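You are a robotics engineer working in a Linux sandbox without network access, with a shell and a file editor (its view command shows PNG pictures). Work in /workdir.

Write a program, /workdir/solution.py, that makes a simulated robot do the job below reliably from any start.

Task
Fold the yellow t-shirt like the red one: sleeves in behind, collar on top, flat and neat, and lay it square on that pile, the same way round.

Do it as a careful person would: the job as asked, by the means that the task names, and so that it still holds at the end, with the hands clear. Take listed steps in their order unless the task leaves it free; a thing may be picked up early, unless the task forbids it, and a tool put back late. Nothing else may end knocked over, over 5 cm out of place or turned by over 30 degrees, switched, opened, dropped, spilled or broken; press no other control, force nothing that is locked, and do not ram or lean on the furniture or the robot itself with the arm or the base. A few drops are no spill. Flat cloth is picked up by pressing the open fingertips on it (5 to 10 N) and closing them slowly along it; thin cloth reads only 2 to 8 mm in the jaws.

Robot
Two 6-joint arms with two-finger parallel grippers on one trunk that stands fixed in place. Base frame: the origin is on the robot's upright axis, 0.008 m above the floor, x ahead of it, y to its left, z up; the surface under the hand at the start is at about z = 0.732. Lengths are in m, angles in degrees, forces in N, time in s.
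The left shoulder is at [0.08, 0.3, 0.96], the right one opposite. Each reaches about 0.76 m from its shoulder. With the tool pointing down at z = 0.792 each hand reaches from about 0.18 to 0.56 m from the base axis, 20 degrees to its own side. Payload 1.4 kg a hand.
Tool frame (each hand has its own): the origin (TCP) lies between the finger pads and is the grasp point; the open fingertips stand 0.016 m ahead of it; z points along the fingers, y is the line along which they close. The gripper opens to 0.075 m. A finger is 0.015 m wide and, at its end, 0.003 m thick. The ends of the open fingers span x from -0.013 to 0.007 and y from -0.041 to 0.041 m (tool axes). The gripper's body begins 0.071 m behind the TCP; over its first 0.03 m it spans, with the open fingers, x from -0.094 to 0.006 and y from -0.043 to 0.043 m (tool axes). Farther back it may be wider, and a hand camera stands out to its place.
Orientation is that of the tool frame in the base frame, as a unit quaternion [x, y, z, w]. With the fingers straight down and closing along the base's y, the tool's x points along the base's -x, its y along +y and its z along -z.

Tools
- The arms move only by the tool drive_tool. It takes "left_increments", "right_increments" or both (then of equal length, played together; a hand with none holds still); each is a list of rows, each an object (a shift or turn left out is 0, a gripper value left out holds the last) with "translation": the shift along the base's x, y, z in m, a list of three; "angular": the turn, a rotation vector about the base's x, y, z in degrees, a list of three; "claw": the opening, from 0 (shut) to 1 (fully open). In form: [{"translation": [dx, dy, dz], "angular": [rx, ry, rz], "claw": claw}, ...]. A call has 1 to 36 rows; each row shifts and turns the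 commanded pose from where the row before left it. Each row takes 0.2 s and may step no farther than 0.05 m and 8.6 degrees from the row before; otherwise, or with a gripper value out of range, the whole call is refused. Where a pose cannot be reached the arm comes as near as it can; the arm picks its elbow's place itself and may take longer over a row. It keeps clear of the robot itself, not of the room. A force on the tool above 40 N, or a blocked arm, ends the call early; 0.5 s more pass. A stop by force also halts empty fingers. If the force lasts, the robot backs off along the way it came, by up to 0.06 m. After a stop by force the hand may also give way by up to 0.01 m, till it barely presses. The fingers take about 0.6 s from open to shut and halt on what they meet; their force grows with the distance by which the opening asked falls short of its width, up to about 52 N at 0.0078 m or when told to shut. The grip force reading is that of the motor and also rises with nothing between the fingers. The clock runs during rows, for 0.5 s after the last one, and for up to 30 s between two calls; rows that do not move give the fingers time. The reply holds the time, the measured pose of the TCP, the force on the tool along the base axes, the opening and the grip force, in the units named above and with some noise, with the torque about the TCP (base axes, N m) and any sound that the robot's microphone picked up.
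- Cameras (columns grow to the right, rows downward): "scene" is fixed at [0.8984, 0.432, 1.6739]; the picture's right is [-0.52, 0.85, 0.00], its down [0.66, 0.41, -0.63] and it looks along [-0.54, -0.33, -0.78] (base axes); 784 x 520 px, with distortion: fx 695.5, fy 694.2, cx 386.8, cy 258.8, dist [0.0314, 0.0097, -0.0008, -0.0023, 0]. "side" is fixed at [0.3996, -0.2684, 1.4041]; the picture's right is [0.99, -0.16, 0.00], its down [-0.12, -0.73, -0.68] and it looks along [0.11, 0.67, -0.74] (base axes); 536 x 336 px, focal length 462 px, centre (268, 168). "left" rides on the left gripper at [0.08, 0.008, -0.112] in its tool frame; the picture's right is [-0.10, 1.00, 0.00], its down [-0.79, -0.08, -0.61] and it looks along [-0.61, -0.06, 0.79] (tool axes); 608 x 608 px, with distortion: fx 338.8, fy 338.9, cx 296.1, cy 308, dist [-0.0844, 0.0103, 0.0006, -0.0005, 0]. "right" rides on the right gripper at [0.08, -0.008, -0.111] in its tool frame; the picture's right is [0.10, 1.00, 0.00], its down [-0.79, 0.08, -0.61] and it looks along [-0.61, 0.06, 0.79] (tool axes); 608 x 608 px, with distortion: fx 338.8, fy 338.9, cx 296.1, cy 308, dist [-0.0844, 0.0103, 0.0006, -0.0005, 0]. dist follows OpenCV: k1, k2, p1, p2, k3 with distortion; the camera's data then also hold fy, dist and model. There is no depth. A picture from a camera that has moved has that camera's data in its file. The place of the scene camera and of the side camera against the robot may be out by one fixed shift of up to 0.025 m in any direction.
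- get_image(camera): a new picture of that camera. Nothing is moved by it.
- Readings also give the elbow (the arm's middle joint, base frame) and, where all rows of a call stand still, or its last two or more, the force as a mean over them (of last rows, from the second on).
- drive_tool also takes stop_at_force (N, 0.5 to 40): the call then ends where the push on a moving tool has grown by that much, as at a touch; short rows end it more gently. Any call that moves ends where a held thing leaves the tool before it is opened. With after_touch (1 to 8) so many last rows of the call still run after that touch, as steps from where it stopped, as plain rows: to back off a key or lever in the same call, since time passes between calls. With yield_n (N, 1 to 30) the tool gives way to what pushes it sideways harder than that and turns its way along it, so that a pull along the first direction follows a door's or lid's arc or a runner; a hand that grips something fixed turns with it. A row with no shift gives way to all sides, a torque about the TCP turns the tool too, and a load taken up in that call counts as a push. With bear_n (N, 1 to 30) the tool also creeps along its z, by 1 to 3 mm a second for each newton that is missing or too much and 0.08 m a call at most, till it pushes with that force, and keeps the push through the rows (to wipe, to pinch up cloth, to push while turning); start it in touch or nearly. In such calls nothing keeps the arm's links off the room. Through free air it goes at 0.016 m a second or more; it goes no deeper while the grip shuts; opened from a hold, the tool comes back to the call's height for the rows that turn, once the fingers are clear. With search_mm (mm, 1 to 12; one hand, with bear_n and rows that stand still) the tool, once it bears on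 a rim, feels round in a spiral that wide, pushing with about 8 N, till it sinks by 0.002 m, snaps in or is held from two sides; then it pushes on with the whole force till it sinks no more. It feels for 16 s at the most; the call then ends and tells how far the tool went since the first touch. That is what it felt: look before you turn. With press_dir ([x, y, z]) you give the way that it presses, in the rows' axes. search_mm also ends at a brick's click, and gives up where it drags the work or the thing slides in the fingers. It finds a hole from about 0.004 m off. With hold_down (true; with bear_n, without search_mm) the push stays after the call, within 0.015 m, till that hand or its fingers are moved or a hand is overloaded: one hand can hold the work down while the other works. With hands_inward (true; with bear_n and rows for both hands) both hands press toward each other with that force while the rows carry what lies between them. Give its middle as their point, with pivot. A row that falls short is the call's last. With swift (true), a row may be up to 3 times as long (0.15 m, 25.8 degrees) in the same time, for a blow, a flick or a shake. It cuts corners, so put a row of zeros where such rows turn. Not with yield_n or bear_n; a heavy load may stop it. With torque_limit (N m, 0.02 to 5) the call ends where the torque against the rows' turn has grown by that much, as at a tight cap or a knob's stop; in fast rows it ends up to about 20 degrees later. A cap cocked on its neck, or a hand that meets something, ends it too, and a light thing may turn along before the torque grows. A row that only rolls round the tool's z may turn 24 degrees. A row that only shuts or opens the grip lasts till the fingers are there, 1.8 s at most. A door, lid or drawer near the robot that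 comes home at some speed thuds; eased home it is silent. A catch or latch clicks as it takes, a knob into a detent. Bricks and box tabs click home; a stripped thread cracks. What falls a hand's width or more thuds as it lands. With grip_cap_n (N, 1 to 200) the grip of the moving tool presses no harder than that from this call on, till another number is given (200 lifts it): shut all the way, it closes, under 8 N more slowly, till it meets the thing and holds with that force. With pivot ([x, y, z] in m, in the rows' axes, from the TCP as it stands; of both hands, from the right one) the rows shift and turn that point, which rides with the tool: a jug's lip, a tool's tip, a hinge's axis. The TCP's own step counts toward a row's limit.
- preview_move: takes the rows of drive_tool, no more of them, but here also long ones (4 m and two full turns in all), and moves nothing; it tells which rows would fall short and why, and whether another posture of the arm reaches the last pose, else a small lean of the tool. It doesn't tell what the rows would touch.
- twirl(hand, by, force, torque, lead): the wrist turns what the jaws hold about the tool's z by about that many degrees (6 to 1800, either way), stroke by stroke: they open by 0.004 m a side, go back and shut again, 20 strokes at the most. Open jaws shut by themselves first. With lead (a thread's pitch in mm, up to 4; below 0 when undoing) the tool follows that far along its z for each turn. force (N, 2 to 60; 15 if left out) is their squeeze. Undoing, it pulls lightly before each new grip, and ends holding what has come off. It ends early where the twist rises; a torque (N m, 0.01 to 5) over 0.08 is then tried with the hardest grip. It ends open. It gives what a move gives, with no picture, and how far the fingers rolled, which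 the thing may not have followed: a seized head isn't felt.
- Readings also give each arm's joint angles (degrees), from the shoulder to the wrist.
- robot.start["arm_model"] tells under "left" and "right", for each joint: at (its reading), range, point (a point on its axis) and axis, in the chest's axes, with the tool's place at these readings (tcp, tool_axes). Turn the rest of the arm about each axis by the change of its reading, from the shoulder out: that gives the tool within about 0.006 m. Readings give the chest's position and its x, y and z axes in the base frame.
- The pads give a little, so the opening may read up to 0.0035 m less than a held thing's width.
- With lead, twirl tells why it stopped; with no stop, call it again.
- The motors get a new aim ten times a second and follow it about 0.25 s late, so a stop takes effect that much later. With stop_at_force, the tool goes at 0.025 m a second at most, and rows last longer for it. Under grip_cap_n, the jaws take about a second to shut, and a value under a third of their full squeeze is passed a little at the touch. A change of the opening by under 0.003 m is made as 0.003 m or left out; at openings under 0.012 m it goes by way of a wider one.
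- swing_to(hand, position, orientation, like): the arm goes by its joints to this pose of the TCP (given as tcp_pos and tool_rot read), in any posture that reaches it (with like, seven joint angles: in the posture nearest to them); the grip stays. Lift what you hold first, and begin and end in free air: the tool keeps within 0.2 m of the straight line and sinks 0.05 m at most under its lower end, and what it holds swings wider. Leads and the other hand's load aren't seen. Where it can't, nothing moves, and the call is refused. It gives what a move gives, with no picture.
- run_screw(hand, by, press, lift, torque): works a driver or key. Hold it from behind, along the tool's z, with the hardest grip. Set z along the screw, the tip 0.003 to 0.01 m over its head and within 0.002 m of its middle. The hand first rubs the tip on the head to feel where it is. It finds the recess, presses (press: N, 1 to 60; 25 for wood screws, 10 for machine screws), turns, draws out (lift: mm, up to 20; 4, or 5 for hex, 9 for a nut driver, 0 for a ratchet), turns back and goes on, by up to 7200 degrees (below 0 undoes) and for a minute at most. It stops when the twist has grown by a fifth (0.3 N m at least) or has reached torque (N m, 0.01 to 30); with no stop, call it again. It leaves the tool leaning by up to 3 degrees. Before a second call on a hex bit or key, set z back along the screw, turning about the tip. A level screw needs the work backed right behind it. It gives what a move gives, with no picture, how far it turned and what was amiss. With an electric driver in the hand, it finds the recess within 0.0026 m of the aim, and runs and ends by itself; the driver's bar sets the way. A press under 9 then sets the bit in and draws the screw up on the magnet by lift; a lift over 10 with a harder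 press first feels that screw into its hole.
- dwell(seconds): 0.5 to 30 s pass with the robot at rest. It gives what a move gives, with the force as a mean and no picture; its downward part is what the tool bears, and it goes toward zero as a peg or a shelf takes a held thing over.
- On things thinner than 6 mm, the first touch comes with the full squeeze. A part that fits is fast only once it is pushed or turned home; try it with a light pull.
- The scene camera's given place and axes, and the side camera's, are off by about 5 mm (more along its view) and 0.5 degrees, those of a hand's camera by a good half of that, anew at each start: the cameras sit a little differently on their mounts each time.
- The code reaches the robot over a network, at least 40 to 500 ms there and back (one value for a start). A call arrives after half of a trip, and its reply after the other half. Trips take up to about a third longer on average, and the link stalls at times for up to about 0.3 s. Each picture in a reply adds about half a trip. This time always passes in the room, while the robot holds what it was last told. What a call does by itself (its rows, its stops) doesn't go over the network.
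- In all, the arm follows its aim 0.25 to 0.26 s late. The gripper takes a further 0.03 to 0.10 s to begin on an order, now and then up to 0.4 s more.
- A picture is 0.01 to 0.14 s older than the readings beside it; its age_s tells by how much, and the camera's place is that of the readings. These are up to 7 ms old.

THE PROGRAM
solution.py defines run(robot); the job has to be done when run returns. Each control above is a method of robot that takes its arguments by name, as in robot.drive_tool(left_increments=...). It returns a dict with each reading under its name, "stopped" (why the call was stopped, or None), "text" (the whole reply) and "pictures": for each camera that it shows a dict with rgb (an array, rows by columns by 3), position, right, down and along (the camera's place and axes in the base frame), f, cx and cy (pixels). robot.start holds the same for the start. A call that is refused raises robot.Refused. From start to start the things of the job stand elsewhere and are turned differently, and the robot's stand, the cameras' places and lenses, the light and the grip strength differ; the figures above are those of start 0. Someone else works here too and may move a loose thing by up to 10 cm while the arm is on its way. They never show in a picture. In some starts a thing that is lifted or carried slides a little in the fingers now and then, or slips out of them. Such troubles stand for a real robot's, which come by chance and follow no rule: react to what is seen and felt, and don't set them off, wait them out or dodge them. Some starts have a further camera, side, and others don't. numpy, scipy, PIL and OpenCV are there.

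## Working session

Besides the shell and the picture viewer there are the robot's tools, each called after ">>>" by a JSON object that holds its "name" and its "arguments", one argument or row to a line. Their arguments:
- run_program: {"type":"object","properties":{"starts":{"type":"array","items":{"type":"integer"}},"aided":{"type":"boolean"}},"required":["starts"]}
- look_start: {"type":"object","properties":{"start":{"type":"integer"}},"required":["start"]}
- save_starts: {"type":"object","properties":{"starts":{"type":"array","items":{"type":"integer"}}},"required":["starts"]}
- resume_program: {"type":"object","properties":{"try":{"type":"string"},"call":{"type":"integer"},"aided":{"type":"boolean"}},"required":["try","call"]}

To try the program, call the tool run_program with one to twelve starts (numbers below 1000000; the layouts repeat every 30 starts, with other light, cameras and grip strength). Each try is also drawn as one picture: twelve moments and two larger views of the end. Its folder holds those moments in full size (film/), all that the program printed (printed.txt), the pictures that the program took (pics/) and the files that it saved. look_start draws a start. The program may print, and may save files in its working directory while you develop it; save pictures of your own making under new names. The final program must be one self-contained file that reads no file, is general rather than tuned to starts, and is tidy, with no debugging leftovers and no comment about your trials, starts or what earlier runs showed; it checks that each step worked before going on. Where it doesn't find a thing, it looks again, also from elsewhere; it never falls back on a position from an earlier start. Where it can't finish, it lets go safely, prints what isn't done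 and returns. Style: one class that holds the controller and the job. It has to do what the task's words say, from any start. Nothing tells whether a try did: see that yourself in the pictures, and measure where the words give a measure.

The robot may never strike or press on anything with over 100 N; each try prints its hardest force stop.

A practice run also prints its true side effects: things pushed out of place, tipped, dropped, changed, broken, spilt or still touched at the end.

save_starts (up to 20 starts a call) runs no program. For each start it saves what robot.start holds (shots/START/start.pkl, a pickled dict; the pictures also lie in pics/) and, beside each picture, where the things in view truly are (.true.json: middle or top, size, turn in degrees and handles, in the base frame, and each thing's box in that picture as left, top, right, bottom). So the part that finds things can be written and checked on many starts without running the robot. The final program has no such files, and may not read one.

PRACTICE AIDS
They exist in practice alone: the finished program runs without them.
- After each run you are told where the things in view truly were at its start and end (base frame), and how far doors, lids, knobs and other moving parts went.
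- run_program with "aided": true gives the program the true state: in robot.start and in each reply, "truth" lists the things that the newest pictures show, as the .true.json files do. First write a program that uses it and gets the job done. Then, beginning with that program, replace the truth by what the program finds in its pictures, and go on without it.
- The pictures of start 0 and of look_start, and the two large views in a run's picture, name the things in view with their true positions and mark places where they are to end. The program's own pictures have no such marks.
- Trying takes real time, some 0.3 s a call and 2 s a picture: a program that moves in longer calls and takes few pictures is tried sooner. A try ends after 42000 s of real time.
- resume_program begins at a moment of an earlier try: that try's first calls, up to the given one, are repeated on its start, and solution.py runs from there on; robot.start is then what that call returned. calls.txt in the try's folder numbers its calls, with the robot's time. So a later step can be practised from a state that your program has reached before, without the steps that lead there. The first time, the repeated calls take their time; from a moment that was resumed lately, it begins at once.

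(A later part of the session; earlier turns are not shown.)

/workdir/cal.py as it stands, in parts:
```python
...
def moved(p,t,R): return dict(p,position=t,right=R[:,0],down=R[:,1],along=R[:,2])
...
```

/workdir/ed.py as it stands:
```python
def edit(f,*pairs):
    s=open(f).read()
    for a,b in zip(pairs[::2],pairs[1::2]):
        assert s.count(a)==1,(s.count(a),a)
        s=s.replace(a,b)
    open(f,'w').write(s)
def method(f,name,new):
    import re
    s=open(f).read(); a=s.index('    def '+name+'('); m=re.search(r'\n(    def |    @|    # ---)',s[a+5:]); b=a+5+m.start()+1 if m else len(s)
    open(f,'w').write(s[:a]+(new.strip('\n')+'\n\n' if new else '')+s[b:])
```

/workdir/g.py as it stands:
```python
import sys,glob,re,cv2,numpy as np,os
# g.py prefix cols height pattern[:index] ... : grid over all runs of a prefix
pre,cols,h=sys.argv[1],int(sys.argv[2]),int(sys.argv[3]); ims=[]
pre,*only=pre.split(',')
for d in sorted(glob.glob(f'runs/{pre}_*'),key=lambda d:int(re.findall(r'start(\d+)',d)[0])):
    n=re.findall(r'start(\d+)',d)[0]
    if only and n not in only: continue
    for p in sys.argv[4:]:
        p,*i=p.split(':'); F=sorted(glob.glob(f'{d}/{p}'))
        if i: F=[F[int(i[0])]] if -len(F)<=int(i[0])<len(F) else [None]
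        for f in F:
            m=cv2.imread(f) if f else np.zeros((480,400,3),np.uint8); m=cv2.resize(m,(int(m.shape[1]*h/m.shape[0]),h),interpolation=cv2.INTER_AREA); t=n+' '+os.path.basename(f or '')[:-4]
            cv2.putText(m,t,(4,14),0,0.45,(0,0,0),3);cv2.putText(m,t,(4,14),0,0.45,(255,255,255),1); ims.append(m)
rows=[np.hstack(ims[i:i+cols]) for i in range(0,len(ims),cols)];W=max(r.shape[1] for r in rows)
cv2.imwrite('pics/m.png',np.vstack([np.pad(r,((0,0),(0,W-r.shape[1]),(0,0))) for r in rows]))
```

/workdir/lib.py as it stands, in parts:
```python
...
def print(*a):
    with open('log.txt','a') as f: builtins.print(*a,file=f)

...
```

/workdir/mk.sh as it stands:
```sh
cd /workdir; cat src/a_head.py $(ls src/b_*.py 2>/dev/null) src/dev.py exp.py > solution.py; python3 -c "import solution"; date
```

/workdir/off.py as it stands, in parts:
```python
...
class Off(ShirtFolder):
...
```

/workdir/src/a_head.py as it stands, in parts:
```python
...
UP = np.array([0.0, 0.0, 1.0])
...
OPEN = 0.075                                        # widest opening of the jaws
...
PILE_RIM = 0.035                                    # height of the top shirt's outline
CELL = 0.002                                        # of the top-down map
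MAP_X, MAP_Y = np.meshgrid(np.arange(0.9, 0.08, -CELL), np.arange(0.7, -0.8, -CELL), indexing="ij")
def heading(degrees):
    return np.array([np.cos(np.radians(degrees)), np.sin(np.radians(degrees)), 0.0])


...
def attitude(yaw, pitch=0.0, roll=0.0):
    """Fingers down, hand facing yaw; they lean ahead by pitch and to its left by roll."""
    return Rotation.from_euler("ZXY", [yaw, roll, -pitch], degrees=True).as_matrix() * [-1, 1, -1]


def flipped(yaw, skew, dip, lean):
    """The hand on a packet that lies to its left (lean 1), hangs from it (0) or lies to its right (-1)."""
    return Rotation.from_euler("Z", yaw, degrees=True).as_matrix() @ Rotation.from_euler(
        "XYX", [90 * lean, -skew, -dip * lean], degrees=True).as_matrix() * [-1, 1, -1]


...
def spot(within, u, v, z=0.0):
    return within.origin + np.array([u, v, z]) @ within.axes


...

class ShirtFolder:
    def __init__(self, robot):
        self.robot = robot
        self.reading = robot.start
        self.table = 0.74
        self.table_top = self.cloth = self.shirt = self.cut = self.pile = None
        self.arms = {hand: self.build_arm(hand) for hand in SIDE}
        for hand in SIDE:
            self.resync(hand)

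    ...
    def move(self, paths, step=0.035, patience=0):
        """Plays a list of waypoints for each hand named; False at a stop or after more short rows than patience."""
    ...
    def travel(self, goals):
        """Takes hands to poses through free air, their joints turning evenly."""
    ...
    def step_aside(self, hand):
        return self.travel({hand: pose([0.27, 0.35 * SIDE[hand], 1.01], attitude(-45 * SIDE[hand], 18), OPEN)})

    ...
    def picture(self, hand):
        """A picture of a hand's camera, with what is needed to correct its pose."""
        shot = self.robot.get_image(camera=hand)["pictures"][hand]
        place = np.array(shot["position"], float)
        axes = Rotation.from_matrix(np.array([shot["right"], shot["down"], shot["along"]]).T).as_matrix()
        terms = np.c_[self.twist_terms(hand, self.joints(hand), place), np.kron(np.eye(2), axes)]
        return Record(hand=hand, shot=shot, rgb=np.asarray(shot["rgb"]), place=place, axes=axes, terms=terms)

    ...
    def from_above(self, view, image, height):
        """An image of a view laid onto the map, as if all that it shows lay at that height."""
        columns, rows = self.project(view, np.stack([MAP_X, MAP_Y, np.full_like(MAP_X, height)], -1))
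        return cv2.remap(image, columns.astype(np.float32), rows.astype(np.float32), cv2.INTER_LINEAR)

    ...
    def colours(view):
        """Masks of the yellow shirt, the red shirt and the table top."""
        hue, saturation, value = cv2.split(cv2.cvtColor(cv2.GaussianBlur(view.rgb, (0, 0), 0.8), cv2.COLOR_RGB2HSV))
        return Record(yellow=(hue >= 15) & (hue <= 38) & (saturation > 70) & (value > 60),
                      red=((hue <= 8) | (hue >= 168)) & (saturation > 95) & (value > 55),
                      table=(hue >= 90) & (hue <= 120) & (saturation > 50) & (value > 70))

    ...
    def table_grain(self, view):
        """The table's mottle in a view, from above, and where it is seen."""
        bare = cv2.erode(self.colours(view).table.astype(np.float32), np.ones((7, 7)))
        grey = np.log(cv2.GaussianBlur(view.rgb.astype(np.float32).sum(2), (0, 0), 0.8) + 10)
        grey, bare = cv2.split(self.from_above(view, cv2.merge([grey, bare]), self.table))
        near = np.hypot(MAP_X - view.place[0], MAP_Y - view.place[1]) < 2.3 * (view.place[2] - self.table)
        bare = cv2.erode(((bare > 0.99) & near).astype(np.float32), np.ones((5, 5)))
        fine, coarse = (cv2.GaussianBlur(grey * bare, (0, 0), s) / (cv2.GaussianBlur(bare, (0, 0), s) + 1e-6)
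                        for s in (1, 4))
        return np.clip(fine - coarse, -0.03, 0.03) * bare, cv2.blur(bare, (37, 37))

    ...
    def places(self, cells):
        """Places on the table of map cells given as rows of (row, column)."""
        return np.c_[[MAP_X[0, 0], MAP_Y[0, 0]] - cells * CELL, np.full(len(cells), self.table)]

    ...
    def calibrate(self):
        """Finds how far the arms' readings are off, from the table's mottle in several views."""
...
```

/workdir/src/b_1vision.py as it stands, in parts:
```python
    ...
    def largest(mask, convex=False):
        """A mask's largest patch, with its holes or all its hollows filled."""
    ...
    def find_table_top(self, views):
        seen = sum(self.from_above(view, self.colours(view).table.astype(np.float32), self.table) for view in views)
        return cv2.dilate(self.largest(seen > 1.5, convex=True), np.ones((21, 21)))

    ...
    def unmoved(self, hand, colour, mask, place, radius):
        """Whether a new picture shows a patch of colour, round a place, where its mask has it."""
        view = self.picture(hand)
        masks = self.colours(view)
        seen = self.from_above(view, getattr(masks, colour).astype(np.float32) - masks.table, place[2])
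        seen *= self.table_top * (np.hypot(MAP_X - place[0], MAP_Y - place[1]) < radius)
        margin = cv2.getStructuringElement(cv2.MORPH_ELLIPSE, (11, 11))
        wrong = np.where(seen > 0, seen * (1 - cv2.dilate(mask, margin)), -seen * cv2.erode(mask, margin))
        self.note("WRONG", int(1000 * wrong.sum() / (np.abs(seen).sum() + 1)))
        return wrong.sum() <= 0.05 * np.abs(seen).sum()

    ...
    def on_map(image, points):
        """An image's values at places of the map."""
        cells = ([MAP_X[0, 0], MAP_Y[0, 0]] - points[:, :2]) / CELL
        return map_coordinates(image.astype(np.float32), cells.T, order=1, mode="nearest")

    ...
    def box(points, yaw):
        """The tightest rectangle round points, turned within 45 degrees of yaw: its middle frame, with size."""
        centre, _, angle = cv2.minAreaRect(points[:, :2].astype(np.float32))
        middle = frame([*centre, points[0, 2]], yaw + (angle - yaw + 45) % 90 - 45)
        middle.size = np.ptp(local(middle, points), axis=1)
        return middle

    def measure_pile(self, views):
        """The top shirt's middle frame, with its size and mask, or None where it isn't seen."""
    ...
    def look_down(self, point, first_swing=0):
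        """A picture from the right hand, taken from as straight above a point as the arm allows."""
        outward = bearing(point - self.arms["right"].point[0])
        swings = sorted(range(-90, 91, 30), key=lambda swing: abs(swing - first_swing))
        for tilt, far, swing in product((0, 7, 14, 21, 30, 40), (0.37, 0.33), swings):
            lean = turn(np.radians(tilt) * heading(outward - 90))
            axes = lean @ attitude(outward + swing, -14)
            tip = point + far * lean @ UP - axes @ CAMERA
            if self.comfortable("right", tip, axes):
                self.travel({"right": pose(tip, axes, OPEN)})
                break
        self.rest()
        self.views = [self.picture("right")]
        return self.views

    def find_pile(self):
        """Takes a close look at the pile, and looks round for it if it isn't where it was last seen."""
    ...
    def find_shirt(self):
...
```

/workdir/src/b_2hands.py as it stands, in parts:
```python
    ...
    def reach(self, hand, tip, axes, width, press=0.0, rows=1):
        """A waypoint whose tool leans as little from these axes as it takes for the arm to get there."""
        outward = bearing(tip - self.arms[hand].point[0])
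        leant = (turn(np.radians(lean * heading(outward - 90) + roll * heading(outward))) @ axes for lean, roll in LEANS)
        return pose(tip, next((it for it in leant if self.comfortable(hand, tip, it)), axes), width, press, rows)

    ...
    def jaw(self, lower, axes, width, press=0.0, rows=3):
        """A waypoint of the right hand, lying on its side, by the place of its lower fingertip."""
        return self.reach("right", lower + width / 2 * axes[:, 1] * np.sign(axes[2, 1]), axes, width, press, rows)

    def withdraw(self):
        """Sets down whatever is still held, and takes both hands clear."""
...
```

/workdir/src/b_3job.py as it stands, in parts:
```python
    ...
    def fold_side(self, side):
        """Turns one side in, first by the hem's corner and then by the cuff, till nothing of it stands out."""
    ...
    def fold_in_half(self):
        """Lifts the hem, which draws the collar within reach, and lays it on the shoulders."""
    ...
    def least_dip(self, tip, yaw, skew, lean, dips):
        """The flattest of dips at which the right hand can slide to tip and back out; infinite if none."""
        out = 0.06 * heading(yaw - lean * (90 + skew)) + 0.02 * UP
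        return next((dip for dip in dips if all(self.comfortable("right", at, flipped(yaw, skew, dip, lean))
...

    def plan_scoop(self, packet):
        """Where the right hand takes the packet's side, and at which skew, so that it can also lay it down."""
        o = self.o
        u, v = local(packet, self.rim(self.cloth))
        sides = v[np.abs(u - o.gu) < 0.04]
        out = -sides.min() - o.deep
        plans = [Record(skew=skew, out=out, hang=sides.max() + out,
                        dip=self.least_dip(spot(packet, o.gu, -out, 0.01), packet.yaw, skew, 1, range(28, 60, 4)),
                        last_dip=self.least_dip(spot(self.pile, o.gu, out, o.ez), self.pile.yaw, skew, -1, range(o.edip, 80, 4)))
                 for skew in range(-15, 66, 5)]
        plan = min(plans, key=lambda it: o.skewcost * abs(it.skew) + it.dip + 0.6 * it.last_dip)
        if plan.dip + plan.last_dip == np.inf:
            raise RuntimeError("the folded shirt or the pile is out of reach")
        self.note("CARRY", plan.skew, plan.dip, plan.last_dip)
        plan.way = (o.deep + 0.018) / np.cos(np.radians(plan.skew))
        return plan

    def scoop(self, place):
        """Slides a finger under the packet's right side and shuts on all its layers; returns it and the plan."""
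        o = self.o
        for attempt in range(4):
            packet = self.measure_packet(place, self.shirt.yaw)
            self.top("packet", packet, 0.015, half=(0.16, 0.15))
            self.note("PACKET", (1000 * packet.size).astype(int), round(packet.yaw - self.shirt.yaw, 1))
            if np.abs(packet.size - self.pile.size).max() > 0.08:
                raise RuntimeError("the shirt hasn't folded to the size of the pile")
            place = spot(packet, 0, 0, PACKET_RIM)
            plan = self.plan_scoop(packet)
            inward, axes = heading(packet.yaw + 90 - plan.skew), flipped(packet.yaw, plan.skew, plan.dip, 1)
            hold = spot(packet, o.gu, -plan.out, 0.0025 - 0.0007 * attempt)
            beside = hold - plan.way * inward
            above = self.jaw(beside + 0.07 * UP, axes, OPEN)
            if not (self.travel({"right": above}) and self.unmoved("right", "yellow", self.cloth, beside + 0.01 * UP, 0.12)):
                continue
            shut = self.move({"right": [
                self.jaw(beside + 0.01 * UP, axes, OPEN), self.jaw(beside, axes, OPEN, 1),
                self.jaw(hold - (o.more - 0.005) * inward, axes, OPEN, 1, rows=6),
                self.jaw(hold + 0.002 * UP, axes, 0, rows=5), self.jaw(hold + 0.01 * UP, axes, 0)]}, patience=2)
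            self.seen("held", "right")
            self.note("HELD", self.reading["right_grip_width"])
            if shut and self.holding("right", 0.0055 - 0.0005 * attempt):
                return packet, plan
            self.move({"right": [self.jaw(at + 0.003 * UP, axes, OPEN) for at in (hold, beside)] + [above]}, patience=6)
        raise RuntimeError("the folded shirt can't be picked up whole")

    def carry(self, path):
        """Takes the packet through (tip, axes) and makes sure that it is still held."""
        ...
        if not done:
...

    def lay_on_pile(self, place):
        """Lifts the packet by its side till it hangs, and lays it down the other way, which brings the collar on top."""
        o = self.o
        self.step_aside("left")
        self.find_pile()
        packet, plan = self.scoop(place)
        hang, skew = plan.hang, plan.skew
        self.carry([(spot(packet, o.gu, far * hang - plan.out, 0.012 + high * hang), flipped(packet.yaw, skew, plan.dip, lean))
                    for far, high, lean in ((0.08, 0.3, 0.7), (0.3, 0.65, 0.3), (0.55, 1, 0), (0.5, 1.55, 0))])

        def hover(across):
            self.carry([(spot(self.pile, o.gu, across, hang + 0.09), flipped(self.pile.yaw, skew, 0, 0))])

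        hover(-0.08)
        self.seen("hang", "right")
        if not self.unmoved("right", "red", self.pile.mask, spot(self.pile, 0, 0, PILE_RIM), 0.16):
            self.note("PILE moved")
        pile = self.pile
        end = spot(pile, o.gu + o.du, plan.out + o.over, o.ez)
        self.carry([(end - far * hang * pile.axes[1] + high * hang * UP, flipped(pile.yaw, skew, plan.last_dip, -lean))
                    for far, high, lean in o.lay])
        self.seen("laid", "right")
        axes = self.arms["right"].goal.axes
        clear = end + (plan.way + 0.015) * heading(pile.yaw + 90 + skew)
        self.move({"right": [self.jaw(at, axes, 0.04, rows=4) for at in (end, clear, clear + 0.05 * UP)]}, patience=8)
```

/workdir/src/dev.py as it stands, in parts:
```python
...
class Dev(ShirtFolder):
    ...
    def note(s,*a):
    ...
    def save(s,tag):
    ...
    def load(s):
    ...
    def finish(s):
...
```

View /workdir/pics/m.png

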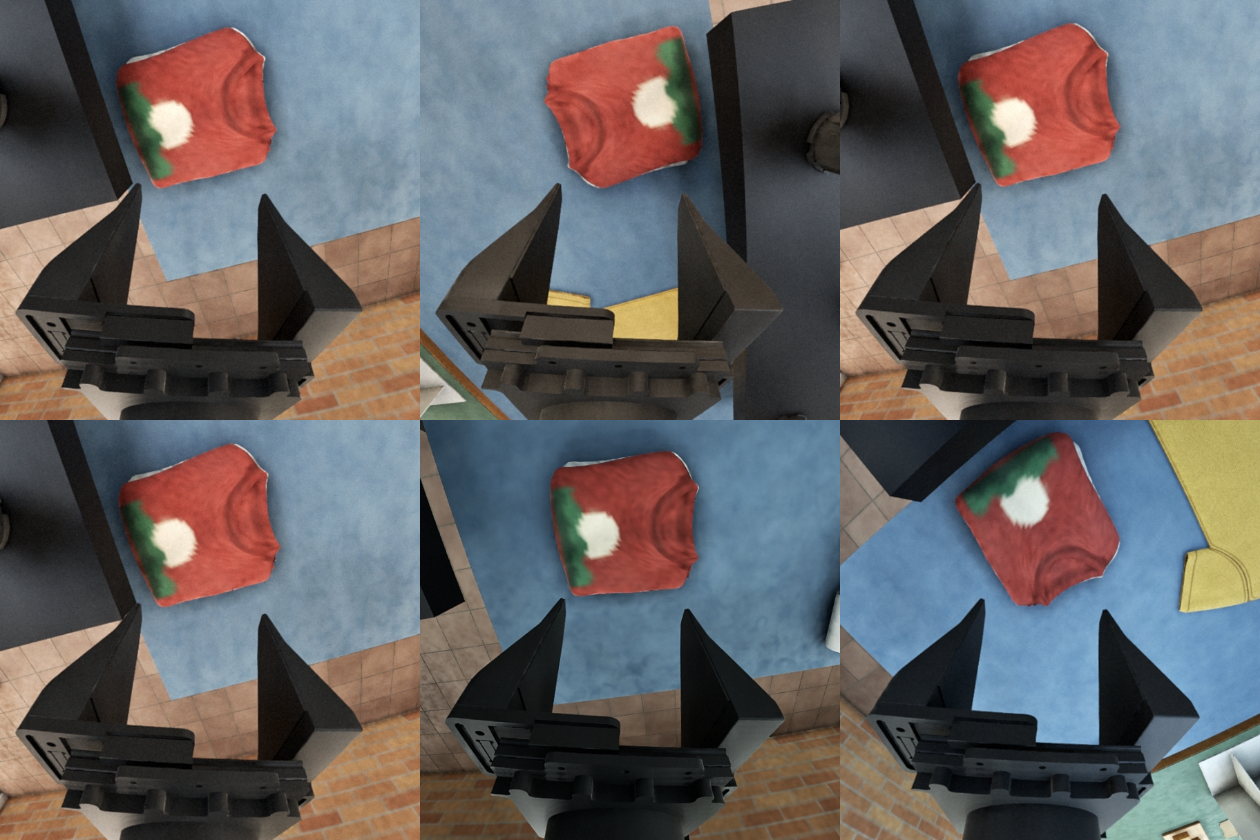

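```bash
cd /workdir && cat > t11.py <<'E'
from off import *
import json
c=Off(0); c.table=0.7345; c.table_top=np.ones_like(MAP_X)
def view(f):
    shot=json.load(open(f[:-3]+'json')); axes=Rotation.from_matrix(np.array([shot["right"], shot["down"], shot["along"]]).T).as_matrix()
    return Record(hand='right',shot=shot,rgb=cv2.imread(f)[...,::-1].copy(),place=np.array(shot['position']),axes=axes,terms=np.zeros((6,18)))
if __name__=='__main__':
  ims=[]
  for f in sorted(glob.glob('runs/017_start108/pics/*right.png'))[-4:]+[sorted(glob.glob(f'runs/017_start{n}/pics/*right.png'))[9] for n in (99,102)]:
    v=view(f); p=c.measure_pile([v]); 
    points=c.places(np.argwhere(p.mask)); red=c.on_map(c.from_above(v,c.colours(v).red.astype('f'),c.table+PILE_RIM),points)
    print(p.yaw,p.size,np.average(points,0,red)-points.mean(0),c.box(points,0).origin-points.mean(0))
E
python3 t11.py
```

```text
0.0 [0.188 0.174] [0.0159 0.0014 0.    ] [0.0006 0.0009 0.    ]
2.385948419570923 [0.1875 0.1743] [0.0163 0.001  0.    ] [0.002  0.0004 0.    ]
2.4895577430725098 [0.19   0.1756] [ 0.0164  0.0014 -0.    ] [ 0.0015 -0.0003 -0.    ]
0.0 [0.192 0.174] [0.0165 0.0012 0.    ] [0.0002 0.0015 0.    ]
-4.969749450683615 [0.1908 0.1776] [ 0.0159 -0.0005  0.    ] [ 0.0016  0.0001 -0.    ]
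-7.765174865722649 [0.1789 0.1702] [ 0.0153 -0.001  -0.    ] [ 0.0016  0.0011 -0.    ]
```

```bash
cd /workdir && cat > t12.py <<'E'
from t11 import *
ims=[]
for n in (108,96,92,109,102,97):
    V=[view(f) for f in sorted(glob.glob(f'runs/017_start{n}/pics/*t.png')) if '/000_' not in f][:17]
    seen=sum(c.from_above(v,c.colours(v).table.astype('f'),c.table) for v in V[:16])
    top=c.find_table_top(V[:16]); im=c.from_above(V[16],V[16].rgb,c.table+PILE_RIM)
    im=(im*0.7).astype(np.uint8); im[seen>0.5]+=30; im[seen>1.5]+=40; im[top>cv2.erode(top,np.ones((3,3)))]=(0,255,0); ims.append(cv2.resize(im,None,fx=.7,fy=.7,interpolation=cv2.INTER_AREA))
cv2.imwrite('pics/m.png',np.vstack([np.hstack(ims[i:i+2]) for i in(0,2,4)])[...,::-1])
E
python3 t12.py
```

```text
(no output)
```

View /workdir/pics/m.png

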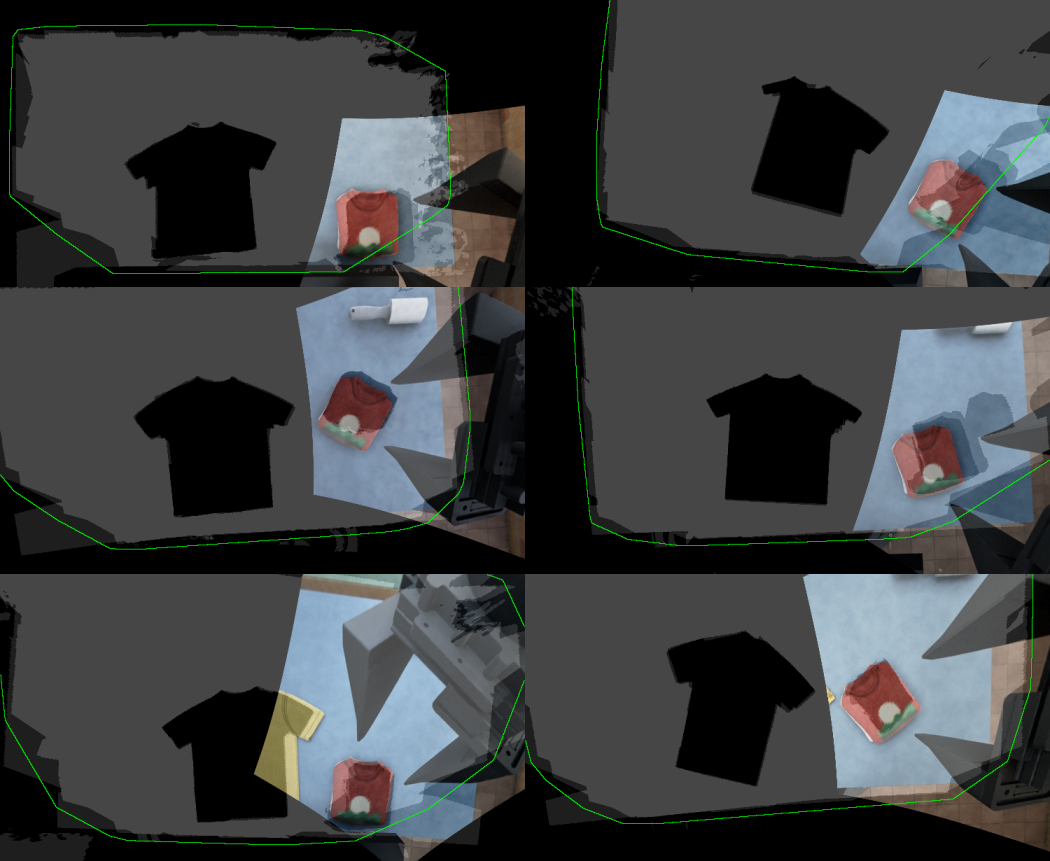

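```bash
cd /workdir && ls runs/017_start109/film runs/017_start109; tail -12 runs/017_start109/calls.txt | cut -c1-120; grep SAVED runs/017_start109/log.txt; python3 - <<'E'
import json,glob
for t in json.load(open(sorted(glob.glob('shots/19/pics/*scene*.true.json'))[0]))['things']: print(t)
E
python3 g.py 017,99,102,103,107,109 5 300 'T*packet*:0'; cp pics/m.png pics/a.png;  python3 g.py 017,99,102,103,107,109 5 300 'T*end*:0'; python3 -c "
import cv2,numpy as np
cv2.imwrite('pics/m.png',np.vstack([cv2.imread('pics/a.png'),cv2.imread('pics/m.png')]))"
```

```text
runs/017_start109:
03held_right.jpg
04hang_right.jpg
05laid_right.jpg
T01sleeve.jpg
T02sleeve.jpg
T03packet.jpg
T07end.jpg
calls.txt
film
film.png
log.txt
pics
printed.txt
solution.py
state_163.7.pkl
state_186.4.pkl
state_230.9.pkl

runs/017_start109/film:
00_0s.png
01_19s.png
02_43s.png
03_56s.png
04_74s.png
05_92s.png
06_110s.png
07_132s.png
08_159s.png
09_178s.png
10_212s.png
11_240s.png
130 216.6 s get_image
131 216.8 s get_image
132 220.8 s drive_tool
133 221.0 s get_image
134 224.1 s drive_tool
135 229.7 s drive_tool
136 230.9 s dwell
137 231.0 s get_image
138 232.0 s drive_tool
139 232.9 s drive_tool
140 234.4 s drive_tool
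141 239.8 s drive_tool
SAVED strip 163.7
SAVED half 186.4
SAVED end 230.9
{'name': 'yellow t-shirt', 'centre': [0.468, -0.022, 0.732], 'corners': [[0.253, -0.158, 0.732], [0.553, -0.259, 0.733], [0.585, 0.2, 0.733], [0.274, 0.142, 0.733]], 'top_z': 0.739, 'own_corners': [[0.253, -0.158, 0.732], [0.274, 0.142, 0.733], [0.585, 0.2, 0.733], [0.553, -0.259, 0.733]], 'lies_open': 1.0, 'neck': [0.648, -0.035, 0.732], 'box': [145, 308, 670, 524]}
{'name': 'folded red t-shirt', 'centre': [0.41, -0.453, 0.761], 'size': [0.18, 0.199, 0.02], 'yaw': -74.0, 'tilt': 0, 'foot_top_z': [0.75, 0.771], 'box': [-17, 318, 84, 460]}
{'name': 'folded white t-shirt', 'centre': [0.414, -0.443, 0.74], 'size': [0.18, 0.199, 0.02], 'yaw': -77.0, 'tilt': 0, 'foot_top_z': [0.728, 0.752], 'box': [-17, 336, 97, 481]}
```

View /workdir/pics/m.png

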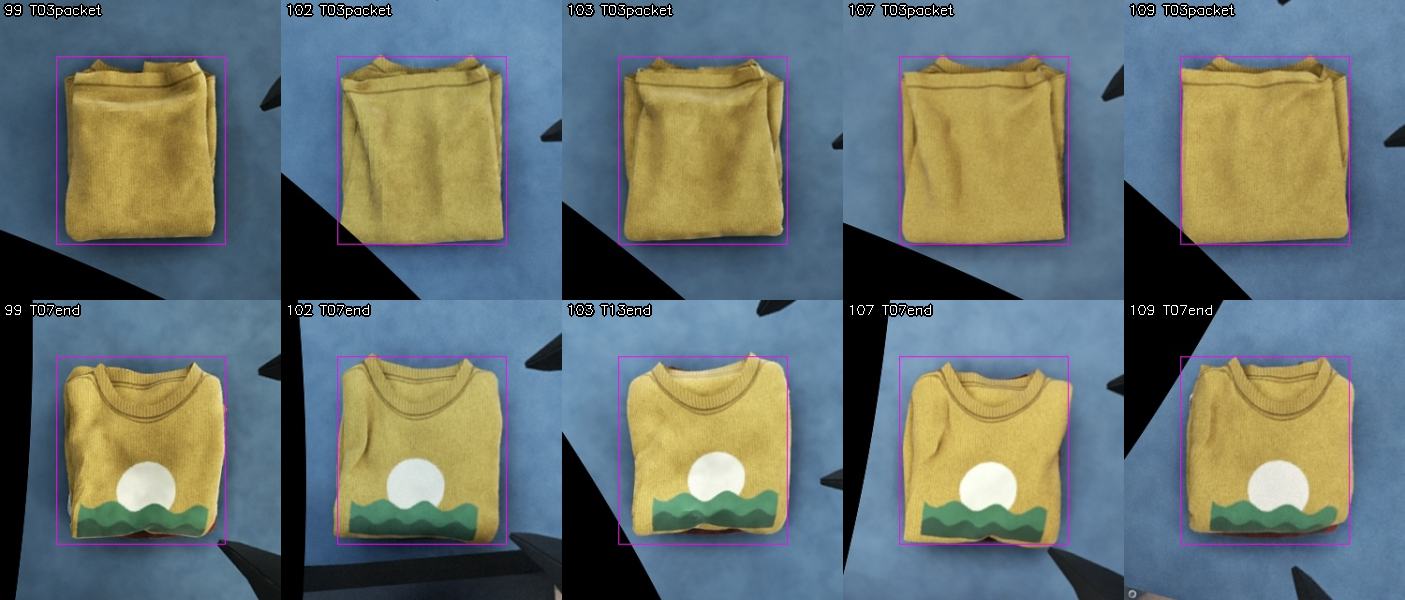

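```bash
cd /workdir && python3 - <<'E'
import cv2,numpy as np
m=cv2.imread('runs/017_start109/film.png'); print(m.shape)
m2=cv2.imread('runs/017_start102/film.png')
h=m.shape[0]
cv2.imwrite('pics/m.png',np.vstack([m[int(h*.58):],m2[int(h*.58):]]))
E
```

```text
(1000, 1280, 3)
```

View /workdir/pics/m.png

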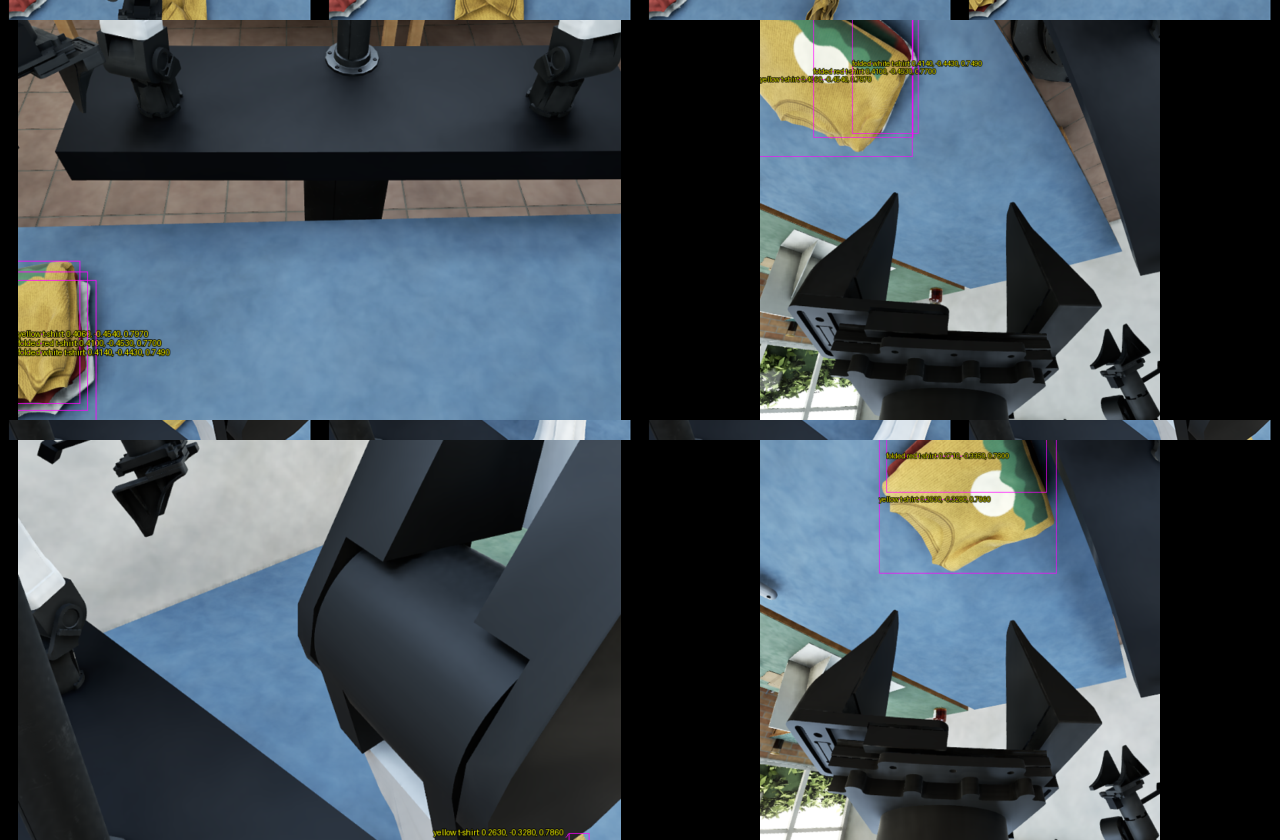

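```bash
cd /workdir && cat > e.py <<'E'
from ed import *
f='src/b_1vision.py'
method(f,'find_table_top','''
    def map_table(self, views, within=True):
        """Adds the bare table that most of the views show to the area in which things are looked for."""
        seen = sum(self.from_above(view, self.colours(view).table.astype(np.float32), self.table) for view in views)
        self.bare_table |= self.largest((seen > min(1.5, len(views) / 2)) & within)
        self.table_top = cv2.dilate(self.largest(self.bare_table, convex=True), np.ones((21, 21)))
''')
edit(f,'''        self.views = [self.picture("right")]
        return self.views''','''        self.views = [self.picture("right")]
        self.map_table(self.views, map_distance(point) < 0.2)
        return self.views''',
'np.hypot(MAP_X - view.place[0], MAP_Y - view.place[1])','map_distance(view.place)',
'np.hypot(MAP_X - place[0], MAP_Y - place[1])','map_distance(place)',
'that most of the views show','that the views show')
f='src/a_head.py'
edit(f,'np.hypot(MAP_X - view.place[0], MAP_Y - view.place[1])','map_distance(view.place)',
'''class ShirtFolder:''','''def map_distance(point):
    return np.hypot(MAP_X - point[0], MAP_Y - point[1])


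class ShirtFolder:''',
'''        self.table_top = self.cloth''','''        self.bare_table = np.zeros(MAP_X.shape, np.uint8)
        self.table_top = self.cloth''')
f='src/b_3job.py'
edit(f,'''            beside = hold - plan.way * inward
''','''            entry = hold - (o.deep - o.under) / np.cos(np.radians(plan.skew)) * inward
            beside = entry - (0.02 + o.under) * packet.axes[1]
''','''            shut = self.move({"right": [
                self.jaw(beside + 0.01 * UP, axes, OPEN), self.jaw(beside, axes, OPEN, 1),
                self.jaw(hold - (o.more - 0.005) * inward, axes, OPEN, 1, rows=6),
                self.jaw(hold + 0.002 * UP, axes, 0, rows=5), self.jaw(hold + 0.01 * UP, axes, 0)]}, patience=2)
''','''            # A finger pushed outward along the table jams, so it touches only till it is under the edge.
            shut = self.move({"right": [
                self.jaw(beside + 0.01 * UP, axes, OPEN), self.jaw(beside, axes, OPEN, 1), self.jaw(entry, axes, OPEN, 1),
                self.jaw(entry + o.lift * UP, axes, OPEN, rows=2),
                self.jaw(hold - 0.01 * inward + o.lift * UP, axes, OPEN, rows=4),
                self.jaw(hold + o.lift * UP, axes, 0, rows=5), self.jaw(hold + 0.01 * UP, axes, 0)]}, patience=2)
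''','''            self.move({"right": [self.jaw(at + 0.003 * UP, axes, OPEN) for at in (hold, beside)] + [above]}, patience=6)''',
'''            back = [hold] * shut + [entry, beside]
            self.move({"right": [self.jaw(at + 0.005 * UP, axes, OPEN) for at in back] + [above]}, patience=6)''',
'''        plan.way = (o.deep + 0.018) / np.cos(np.radians(plan.skew))
''','')
method(f,'lay_on_pile','''
    def hover(self, plan):
        """Brings the hanging packet over the pile, and finds the pile anew if it has been moved."""
        def over(across):
            self.carry([(spot(self.pile, self.o.gu, across, plan.hang + 0.09), flipped(self.pile.yaw, plan.skew, 0, 0))])

        for _ in range(3):
            over(-0.08)
            self.seen("hang", "right")
            if self.unmoved("right", "red", self.pile.mask, spot(self.pile, 0, 0, PILE_RIM), 0.16):
                return
            views = []
            for across in (-0.16, 0.16):
                over(across)
                views.append(self.picture("right"))
                self.map_table(views[-1:], map_distance(self.pile.origin) < 0.25)
            self.pile = self.measure_pile(views) or self.pile
            self.note("PILE moved", self.pile.origin, self.pile.yaw, self.pile.size, self.pile.whole)
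        raise RuntimeError("the pile can't be made out")

    def lay_on_pile(self, place):
        """Lifts the packet by its side till it hangs, and lays it down the other way, which brings the collar on top."""
        o = self.o
        self.step_aside("left")
        self.find_pile()
        packet, plan = self.scoop(place)
        hang, skew = plan.hang, plan.skew
        self.carry([(spot(packet, o.gu, far * hang - plan.out, 0.012 + high * hang), flipped(packet.yaw, skew, plan.dip, lean))
                    for far, high, lean in ((0.08, 0.3, 0.7), (0.3, 0.65, 0.3), (0.55, 1, 0), (0.5, 1.55, 0))])
        self.hover(plan)
        pile = self.pile
        end = spot(pile, o.gu + o.du, plan.out + o.over, o.ez)
        dip = min(80, self.least_dip(end, pile.yaw, skew, -1, range(o.edip, 80, 4)))
        self.carry([(end - far * hang * pile.axes[1] + high * hang * UP, flipped(pile.yaw, skew, dip, -lean))
                    for far, high, lean in o.lay])
        self.seen("laid", "right")
        axes = self.arms["right"].goal.axes
        clear = end + (o.deep + 0.03) / np.cos(np.radians(skew)) * heading(pile.yaw + 90 + skew)
        self.move({"right": [self.jaw(at, axes, 0.04, rows=4) for at in (end, clear, clear + 0.05 * UP)]}, patience=8)
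''')
edit(f,'last_dip=self.least_dip(spot(self.pile, o.gu, out, o.ez)','last_dip=self.least_dip(spot(self.pile, o.gu + o.du, out + o.over, o.ez)')
E
python3 e.py; cat >> src/dev.py <<'E'
    def hover(s,plan):
        if s.o.fake is not None:
            p=s.pile; s.note('PILE was',p.origin,p.yaw,p.size); d=np.array(s.o.fake); p.origin=p.origin+np.r_[d,0]; p.mask=np.roll(p.mask,tuple(np.round(-d/CELL).astype(int)),(0,1))
        super().hover(plan)
    def pat(s,F,z,press):
        for u,v in((0.045,0.045),(0.045,-0.045),(-0.015,-0.045),(-0.015,0.045),(-0.075,0.045),(-0.075,-0.045)):
            low=s.reach('right',spot(F,u,v,z),attitude(F.yaw),0.05,press,4); hi=s.reach('right',low.tip+0.05*UP,low.axes,0.05,rows=2)
            s.travel({'right':hi}); s.move({'right':[low,low,hi]})
E
cat > exp.py <<'E'
STD=((1.2,1.05,0),(1.15,0.8,0.1),(0.85,0.5,0.5),(0.5,0.24,0.85),(0.25,0.1,1),(0,0,1))
BASE=dict(line=0.007,short=0.028,offset=0.007,gu=0.028,skewcost=0.35,edip=20,deep=0.046,under=0.008,lift=0.004,ez=0.069,over=0.009,du=-0.002,lay=STD,fake=None,pat=0)
V={2:dict(),13:dict(under=0.004),4:dict(),15:dict(),6:dict(),18:dict(pat=6),12:dict(pat=6),9:dict(fake=(0.06,0.04)),14:dict(fake=(-0.03,-0.07)),17:dict(pat=6),19:dict(pat=10),7:dict()}
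def run(robot):
    c=Dev(robot); c.o=Record(**{**BASE,**V.get(c.n%30,{})}); c.show=('held','hang','laid')
    try:
        views=c.calibrate(); c.map_table(views); c.pile=c.measure_pile(views); c.find_pile(); c.find_shirt()
        for side in(-1,1): c.fold_side(side)
        c.save('strip'); c.place=c.fold_in_half(); c.save('half'); c.lay_on_pile(c.place); c.finish()
        if c.o.pat: c.pat(c.pile,0.048,c.o.pat); c.finish()
    except RuntimeError as e: print(e)
    c.withdraw()
E
sh mk.sh
```

```text
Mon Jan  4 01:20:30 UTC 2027
```

>>> {"name": "run_program", "arguments": {
  "starts": [122,133,124,135,126,138,132,129,134,137,139,127],
  "aided": true
}}

```text
start 122: the program ran to its end; ended at 251 s after 139 calls; force stops 0; side effects: none; picture: runs/018_start122/film.png
truly, at the start (base frame, m): yellow t-shirt middle [0.448, 0.079, 0.737], its own corners (two of the hem, then the upper outer ends) [[0.253, -0.084, 0.736], [0.234, 0.217, 0.737], [0.535, 0.315, 0.737], [0.563, -0.144, 0.737]], the middle of its top edge [0.628, 0.09, 0.736], 100% lying open; folded red t-shirt middle [0.545, -0.316, 0.765], turned -116.0 degrees
truly, at the end (base frame, m): yellow t-shirt middle [0.537, -0.328, 0.794], its own corners (two of the hem, then the upper outer ends) [[0.618, -0.378, 0.796], [0.573, -0.28, 0.783], [0.521, -0.326, 0.786], [0.533, -0.378, 0.795]], the middle of its top edge [0.625, -0.401, 0.788], 23% lying open; folded red t-shirt middle [0.545, -0.316, 0.765], turned -116.0 degrees; folded white t-shirt middle [0.546, -0.311, 0.744], turned -119.0 degrees

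start 133: the program ran to its end; ended at 242 s after 139 calls; force stops 0; side effects: none; picture: runs/018_start133/film.png
truly, at the start (base frame, m): yellow t-shirt middle [0.408, 0.089, 0.748], its own corners (two of the hem, then the upper outer ends) [[0.206, -0.065, 0.748], [0.2, 0.236, 0.749], [0.505, 0.321, 0.749], [0.513, -0.139, 0.749]], the middle of its top edge [0.588, 0.093, 0.748], 100% lying open; folded red t-shirt middle [0.492, -0.323, 0.776], turned -116.0 degrees; folded white t-shirt middle [0.494, -0.32, 0.756], turned -119.0 degrees
truly, at the end (base frame, m): yellow t-shirt middle [0.487, -0.324, 0.803], its own corners (two of the hem, then the upper outer ends) [[0.564, -0.362, 0.796], [0.537, -0.34, 0.788], [0.523, -0.288, 0.797], [0.475, -0.375, 0.805]], the middle of its top edge [0.581, -0.37, 0.79], 27% lying open; folded red t-shirt middle [0.492, -0.323, 0.776], turned -116.0 degrees; folded white t-shirt middle [0.494, -0.32, 0.756], turned -119.0 degrees

start 124: the program ran to its end; ended at 262 s after 139 calls; force stops 0; side effects: none; picture: runs/018_start124/film.png
truly, at the start (base frame, m): yellow t-shirt middle [0.422, 0.039, 0.735], its own corners (two of the hem, then the upper outer ends) [[0.243, -0.141, 0.734], [0.197, 0.157, 0.735], [0.487, 0.282, 0.735], [0.558, -0.173, 0.735]], the middle of its top edge [0.6, 0.067, 0.734], 100% lying open; folded red t-shirt middle [0.391, -0.372, 0.763], turned -114.0 degrees; folded white t-shirt middle [0.392, -0.368, 0.742], turned -116.0 degrees
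truly, at the end (base frame, m): yellow t-shirt middle [0.392, -0.375, 0.789], its own corners (two of the hem, then the upper outer ends) [[0.472, -0.402, 0.785], [0.458, -0.399, 0.776], [0.45, -0.32, 0.775], [0.39, -0.416, 0.795]], the middle of its top edge [0.478, -0.423, 0.774], 25% lying open; folded red t-shirt middle [0.391, -0.372, 0.763], turned -114.0 degrees; folded white t-shirt middle [0.392, -0.368, 0.742], turned -116.0 degrees

start 135: the program ran to its end; ended at 212 s after 130 calls; force stops 0; side effects: none; picture: runs/018_start135/film.png
truly, at the start (base frame, m): yellow t-shirt middle [0.512, 0.019, 0.738], its own corners (two of the hem, then the upper outer ends) [[0.324, -0.152, 0.738], [0.293, 0.147, 0.739], [0.589, 0.258, 0.739], [0.637, -0.2, 0.739]], the middle of its top edge [0.692, 0.037, 0.738], 100% lying open; folded red t-shirt middle [0.354, -0.411, 0.767], turned -115.0 degrees; folded white t-shirt middle [0.358, -0.409, 0.746], turned -118.0 degrees
truly, at the end (base frame, m): yellow t-shirt middle [0.35, -0.414, 0.794], its own corners (two of the hem, then the upper outer ends) [[0.436, -0.439, 0.782], [0.415, -0.425, 0.778], [0.395, -0.38, 0.79], [0.344, -0.467, 0.801]], the middle of its top edge [0.434, -0.455, 0.784], 25% lying open; folded red t-shirt middle [0.354, -0.411, 0.767], turned -115.0 degrees; folded white t-shirt middle [0.358, -0.409, 0.746], turned -118.0 degrees

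start 126: the program ran to its end; ended at 224 s after 138 calls; force stops 0; side effects: none; picture: runs/018_start126/film.png
truly, at the start (base frame, m): yellow t-shirt middle [0.469, -0.093, 0.747], its own corners (two of the hem, then the upper outer ends) [[0.236, -0.195, 0.747], [0.303, 0.099, 0.747], [0.619, 0.109, 0.748], [0.517, -0.34, 0.748]], the middle of its top edge [0.645, -0.133, 0.747], 100% lying open; folded red t-shirt middle [0.344, -0.508, 0.775], turned -122.0 degrees; folded white t-shirt middle [0.346, -0.507, 0.755], turned -124.0 degrees
truly, at the end (base frame, m): yellow t-shirt middle [0.339, -0.509, 0.803], its own corners (two of the hem, then the upper outer ends) [[0.435, -0.529, 0.792], [0.401, -0.546, 0.787], [0.371, -0.47, 0.798], [0.333, -0.55, 0.811]], the middle of its top edge [0.418, -0.573, 0.795], 26% lying open; folded red t-shirt middle [0.344, -0.508, 0.775], turned -122.0 degrees; folded white t-shirt middle [0.346, -0.507, 0.755], turned -124.0 degrees

start 138: the program ran to its end; ended at 307 s after 166 calls; force stops 0; side effects: none; picture: runs/018_start138/film.png
truly, at the start (base frame, m): yellow t-shirt middle [0.387, 0.123, 0.746], its own corners (two of the hem, then the upper outer ends) [[0.197, -0.046, 0.745], [0.169, 0.254, 0.746], [0.466, 0.362, 0.746], [0.509, -0.097, 0.746]], the middle of its top edge [0.566, 0.14, 0.745], 100% lying open; folded red t-shirt middle [0.268, -0.369, 0.774], turned -87.0 degrees; folded white t-shirt middle [0.274, -0.364, 0.753], turned -90.0 degrees
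truly, at the end (base frame, m): yellow t-shirt middle [0.273, -0.378, 0.797], its own corners (two of the hem, then the upper outer ends) [[0.364, -0.342, 0.79], [0.356, -0.369, 0.786], [0.284, -0.328, 0.794], [0.298, -0.427, 0.803]], the middle of its top edge [0.367, -0.364, 0.787], 26% lying open; folded red t-shirt middle [0.268, -0.369, 0.774], turned -87.0 degrees; folded white t-shirt middle [0.274, -0.364, 0.753], turned -90.0 degrees

start 132: the program ran to its end; ended at 276 s after 155 calls; force stops 0; side effects: none; picture: runs/018_start132/film.png
truly, at the start (base frame, m): yellow t-shirt middle [0.398, 0.018, 0.745], its own corners (two of the hem, then the upper outer ends) [[0.203, -0.145, 0.744], [0.184, 0.156, 0.745], [0.485, 0.254, 0.746], [0.513, -0.205, 0.746]], the middle of its top edge [0.578, 0.029, 0.744], 100% lying open; folded red t-shirt middle [0.271, -0.335, 0.773], turned -95.0 degrees; folded white t-shirt middle [0.276, -0.33, 0.752], turned -97.0 degrees
truly, at the end (base frame, m): yellow t-shirt middle [0.266, -0.335, 0.796], its own corners (two of the hem, then the upper outer ends) [[0.353, -0.321, 0.793], [0.348, -0.382, 0.785], [0.291, -0.3, 0.795], [0.283, -0.38, 0.803]], the middle of its top edge [0.359, -0.346, 0.786], 27% lying open; folded red t-shirt middle [0.271, -0.335, 0.773], turned -95.0 degrees; folded white t-shirt middle [0.276, -0.33, 0.752], turned -97.0 degrees

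start 129: the program ran to its end; ended at 275 s after 146 calls; force stops 0; side effects: none; picture: runs/018_start129/film.png
truly, at the start (base frame, m): yellow t-shirt middle [0.411, 0.087, 0.742], its own corners (two of the hem, then the upper outer ends) [[0.181, -0.022, 0.741], [0.239, 0.274, 0.742], [0.554, 0.293, 0.743], [0.466, -0.159, 0.743]], the middle of its top edge [0.588, 0.052, 0.741], 100% lying open; folded red t-shirt middle [0.404, -0.373, 0.77], turned -91.0 degrees; folded white t-shirt middle [0.41, -0.368, 0.75], turned -94.0 degrees
truly, at the end (base frame, m): yellow t-shirt middle [0.442, -0.371, 0.799], its own corners (two of the hem, then the upper outer ends) [[0.515, -0.359, 0.793], [0.516, -0.395, 0.784], [0.459, -0.325, 0.79], [0.465, -0.412, 0.809]], the middle of its top edge [0.524, -0.352, 0.772], 23% lying open; folded red t-shirt middle [0.404, -0.373, 0.77], turned -91.0 degrees; folded white t-shirt middle [0.41, -0.368, 0.75], turned -94.0 degrees

start 134: the program ran to its end; ended at 213 s after 137 calls; force stops 0; side effects: none; picture: runs/018_start134/film.png
truly, at the start (base frame, m): yellow t-shirt middle [0.476, 0.041, 0.744], its own corners (two of the hem, then the upper outer ends) [[0.286, -0.129, 0.744], [0.257, 0.171, 0.744], [0.554, 0.28, 0.745], [0.599, -0.178, 0.745]], the middle of its top edge [0.655, 0.058, 0.744], 100% lying open; folded red t-shirt middle [0.457, -0.337, 0.772], turned -71.0 degrees; folded white t-shirt middle [0.46, -0.327, 0.752], turned -73.0 degrees
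truly, at the end (base frame, m): yellow t-shirt middle [0.49, -0.379, 0.795], its own corners (two of the hem, then the upper outer ends) [[0.571, -0.389, 0.778], [0.499, -0.416, 0.763], [0.495, -0.421, 0.794], [0.502, -0.408, 0.812]], the middle of its top edge [0.573, -0.408, 0.763], 26% lying open; folded red t-shirt middle [0.457, -0.337, 0.772], turned -71.0 degrees; folded white t-shirt middle [0.46, -0.327, 0.752], turned -73.0 degrees

start 137: the program ran to its end; ended at 248 s after 145 calls; force stops 0; side effects: none; picture: runs/018_start137/film.png
truly, at the start (base frame, m): yellow t-shirt middle [0.461, 0.063, 0.75], its own corners (two of the hem, then the upper outer ends) [[0.235, -0.052, 0.749], [0.284, 0.245, 0.75], [0.599, 0.274, 0.75], [0.523, -0.181, 0.75]], the middle of its top edge [0.639, 0.034, 0.749], 100% lying open; folded red t-shirt middle [0.42, -0.315, 0.778], turned -75.0 degrees; folded white t-shirt middle [0.423, -0.305, 0.757], turned -78.0 degrees
truly, at the end (base frame, m): yellow t-shirt middle [0.414, -0.321, 0.801], its own corners (two of the hem, then the upper outer ends) [[0.491, -0.29, 0.799], [0.497, -0.323, 0.79], [0.424, -0.271, 0.797], [0.448, -0.35, 0.811]], the middle of its top edge [0.517, -0.31, 0.79], 28% lying open; folded red t-shirt middle [0.42, -0.315, 0.778], turned -75.0 degrees; folded white t-shirt middle [0.423, -0.305, 0.757], turned -78.0 degrees

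start 139: the program ran to its end; ended at 307 s after 145 calls; force stops 0; side effects: none; picture: runs/018_start139/film.png
truly, at the start (base frame, m): yellow t-shirt middle [0.468, -0.022, 0.749], its own corners (two of the hem, then the upper outer ends) [[0.253, -0.158, 0.748], [0.274, 0.142, 0.749], [0.585, 0.2, 0.749], [0.553, -0.259, 0.749]], the middle of its top edge [0.648, -0.035, 0.748], 100% lying open; folded red t-shirt middle [0.41, -0.453, 0.777], turned -74.0 degrees; folded white t-shirt middle [0.414, -0.443, 0.756], turned -77.0 degrees
truly, at the end (base frame, m): yellow t-shirt middle [0.4, -0.451, 0.8], its own corners (two of the hem, then the upper outer ends) [[0.48, -0.413, 0.797], [0.5, -0.458, 0.789], [0.418, -0.407, 0.797], [0.431, -0.497, 0.809]], the middle of its top edge [0.495, -0.424, 0.791], 27% lying open; folded red t-shirt middle [0.41, -0.453, 0.777], turned -74.0 degrees; folded white t-shirt middle [0.414, -0.443, 0.756], turned -77.0 degrees

start 127: the program ran to its end; ended at 253 s after 130 calls; force stops 0; side effects: none; picture: runs/018_start127/film.png
truly, at the start (base frame, m): yellow t-shirt middle [0.487, 0.091, 0.738], its own corners (two of the hem, then the upper outer ends) [[0.252, -0.005, 0.737], [0.325, 0.287, 0.738], [0.642, 0.29, 0.738], [0.529, -0.157, 0.738]], the middle of its top edge [0.662, 0.048, 0.737], 100% lying open; folded red t-shirt middle [0.506, -0.295, 0.766], turned -48.0 degrees; folded white t-shirt middle [0.505, -0.292, 0.745], turned -51.0 degrees
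truly, at the end (base frame, m): yellow t-shirt middle [0.497, -0.3, 0.793], its own corners (two of the hem, then the upper outer ends) [[0.529, -0.215, 0.786], [0.626, -0.336, 0.768], [0.464, -0.259, 0.784], [0.547, -0.311, 0.805]], the middle of its top edge [0.557, -0.227, 0.782], 26% lying open; folded red t-shirt middle [0.506, -0.295, 0.766], turned -48.0 degrees; folded white t-shirt middle [0.505, -0.292, 0.745], turned -51.0 degrees
```

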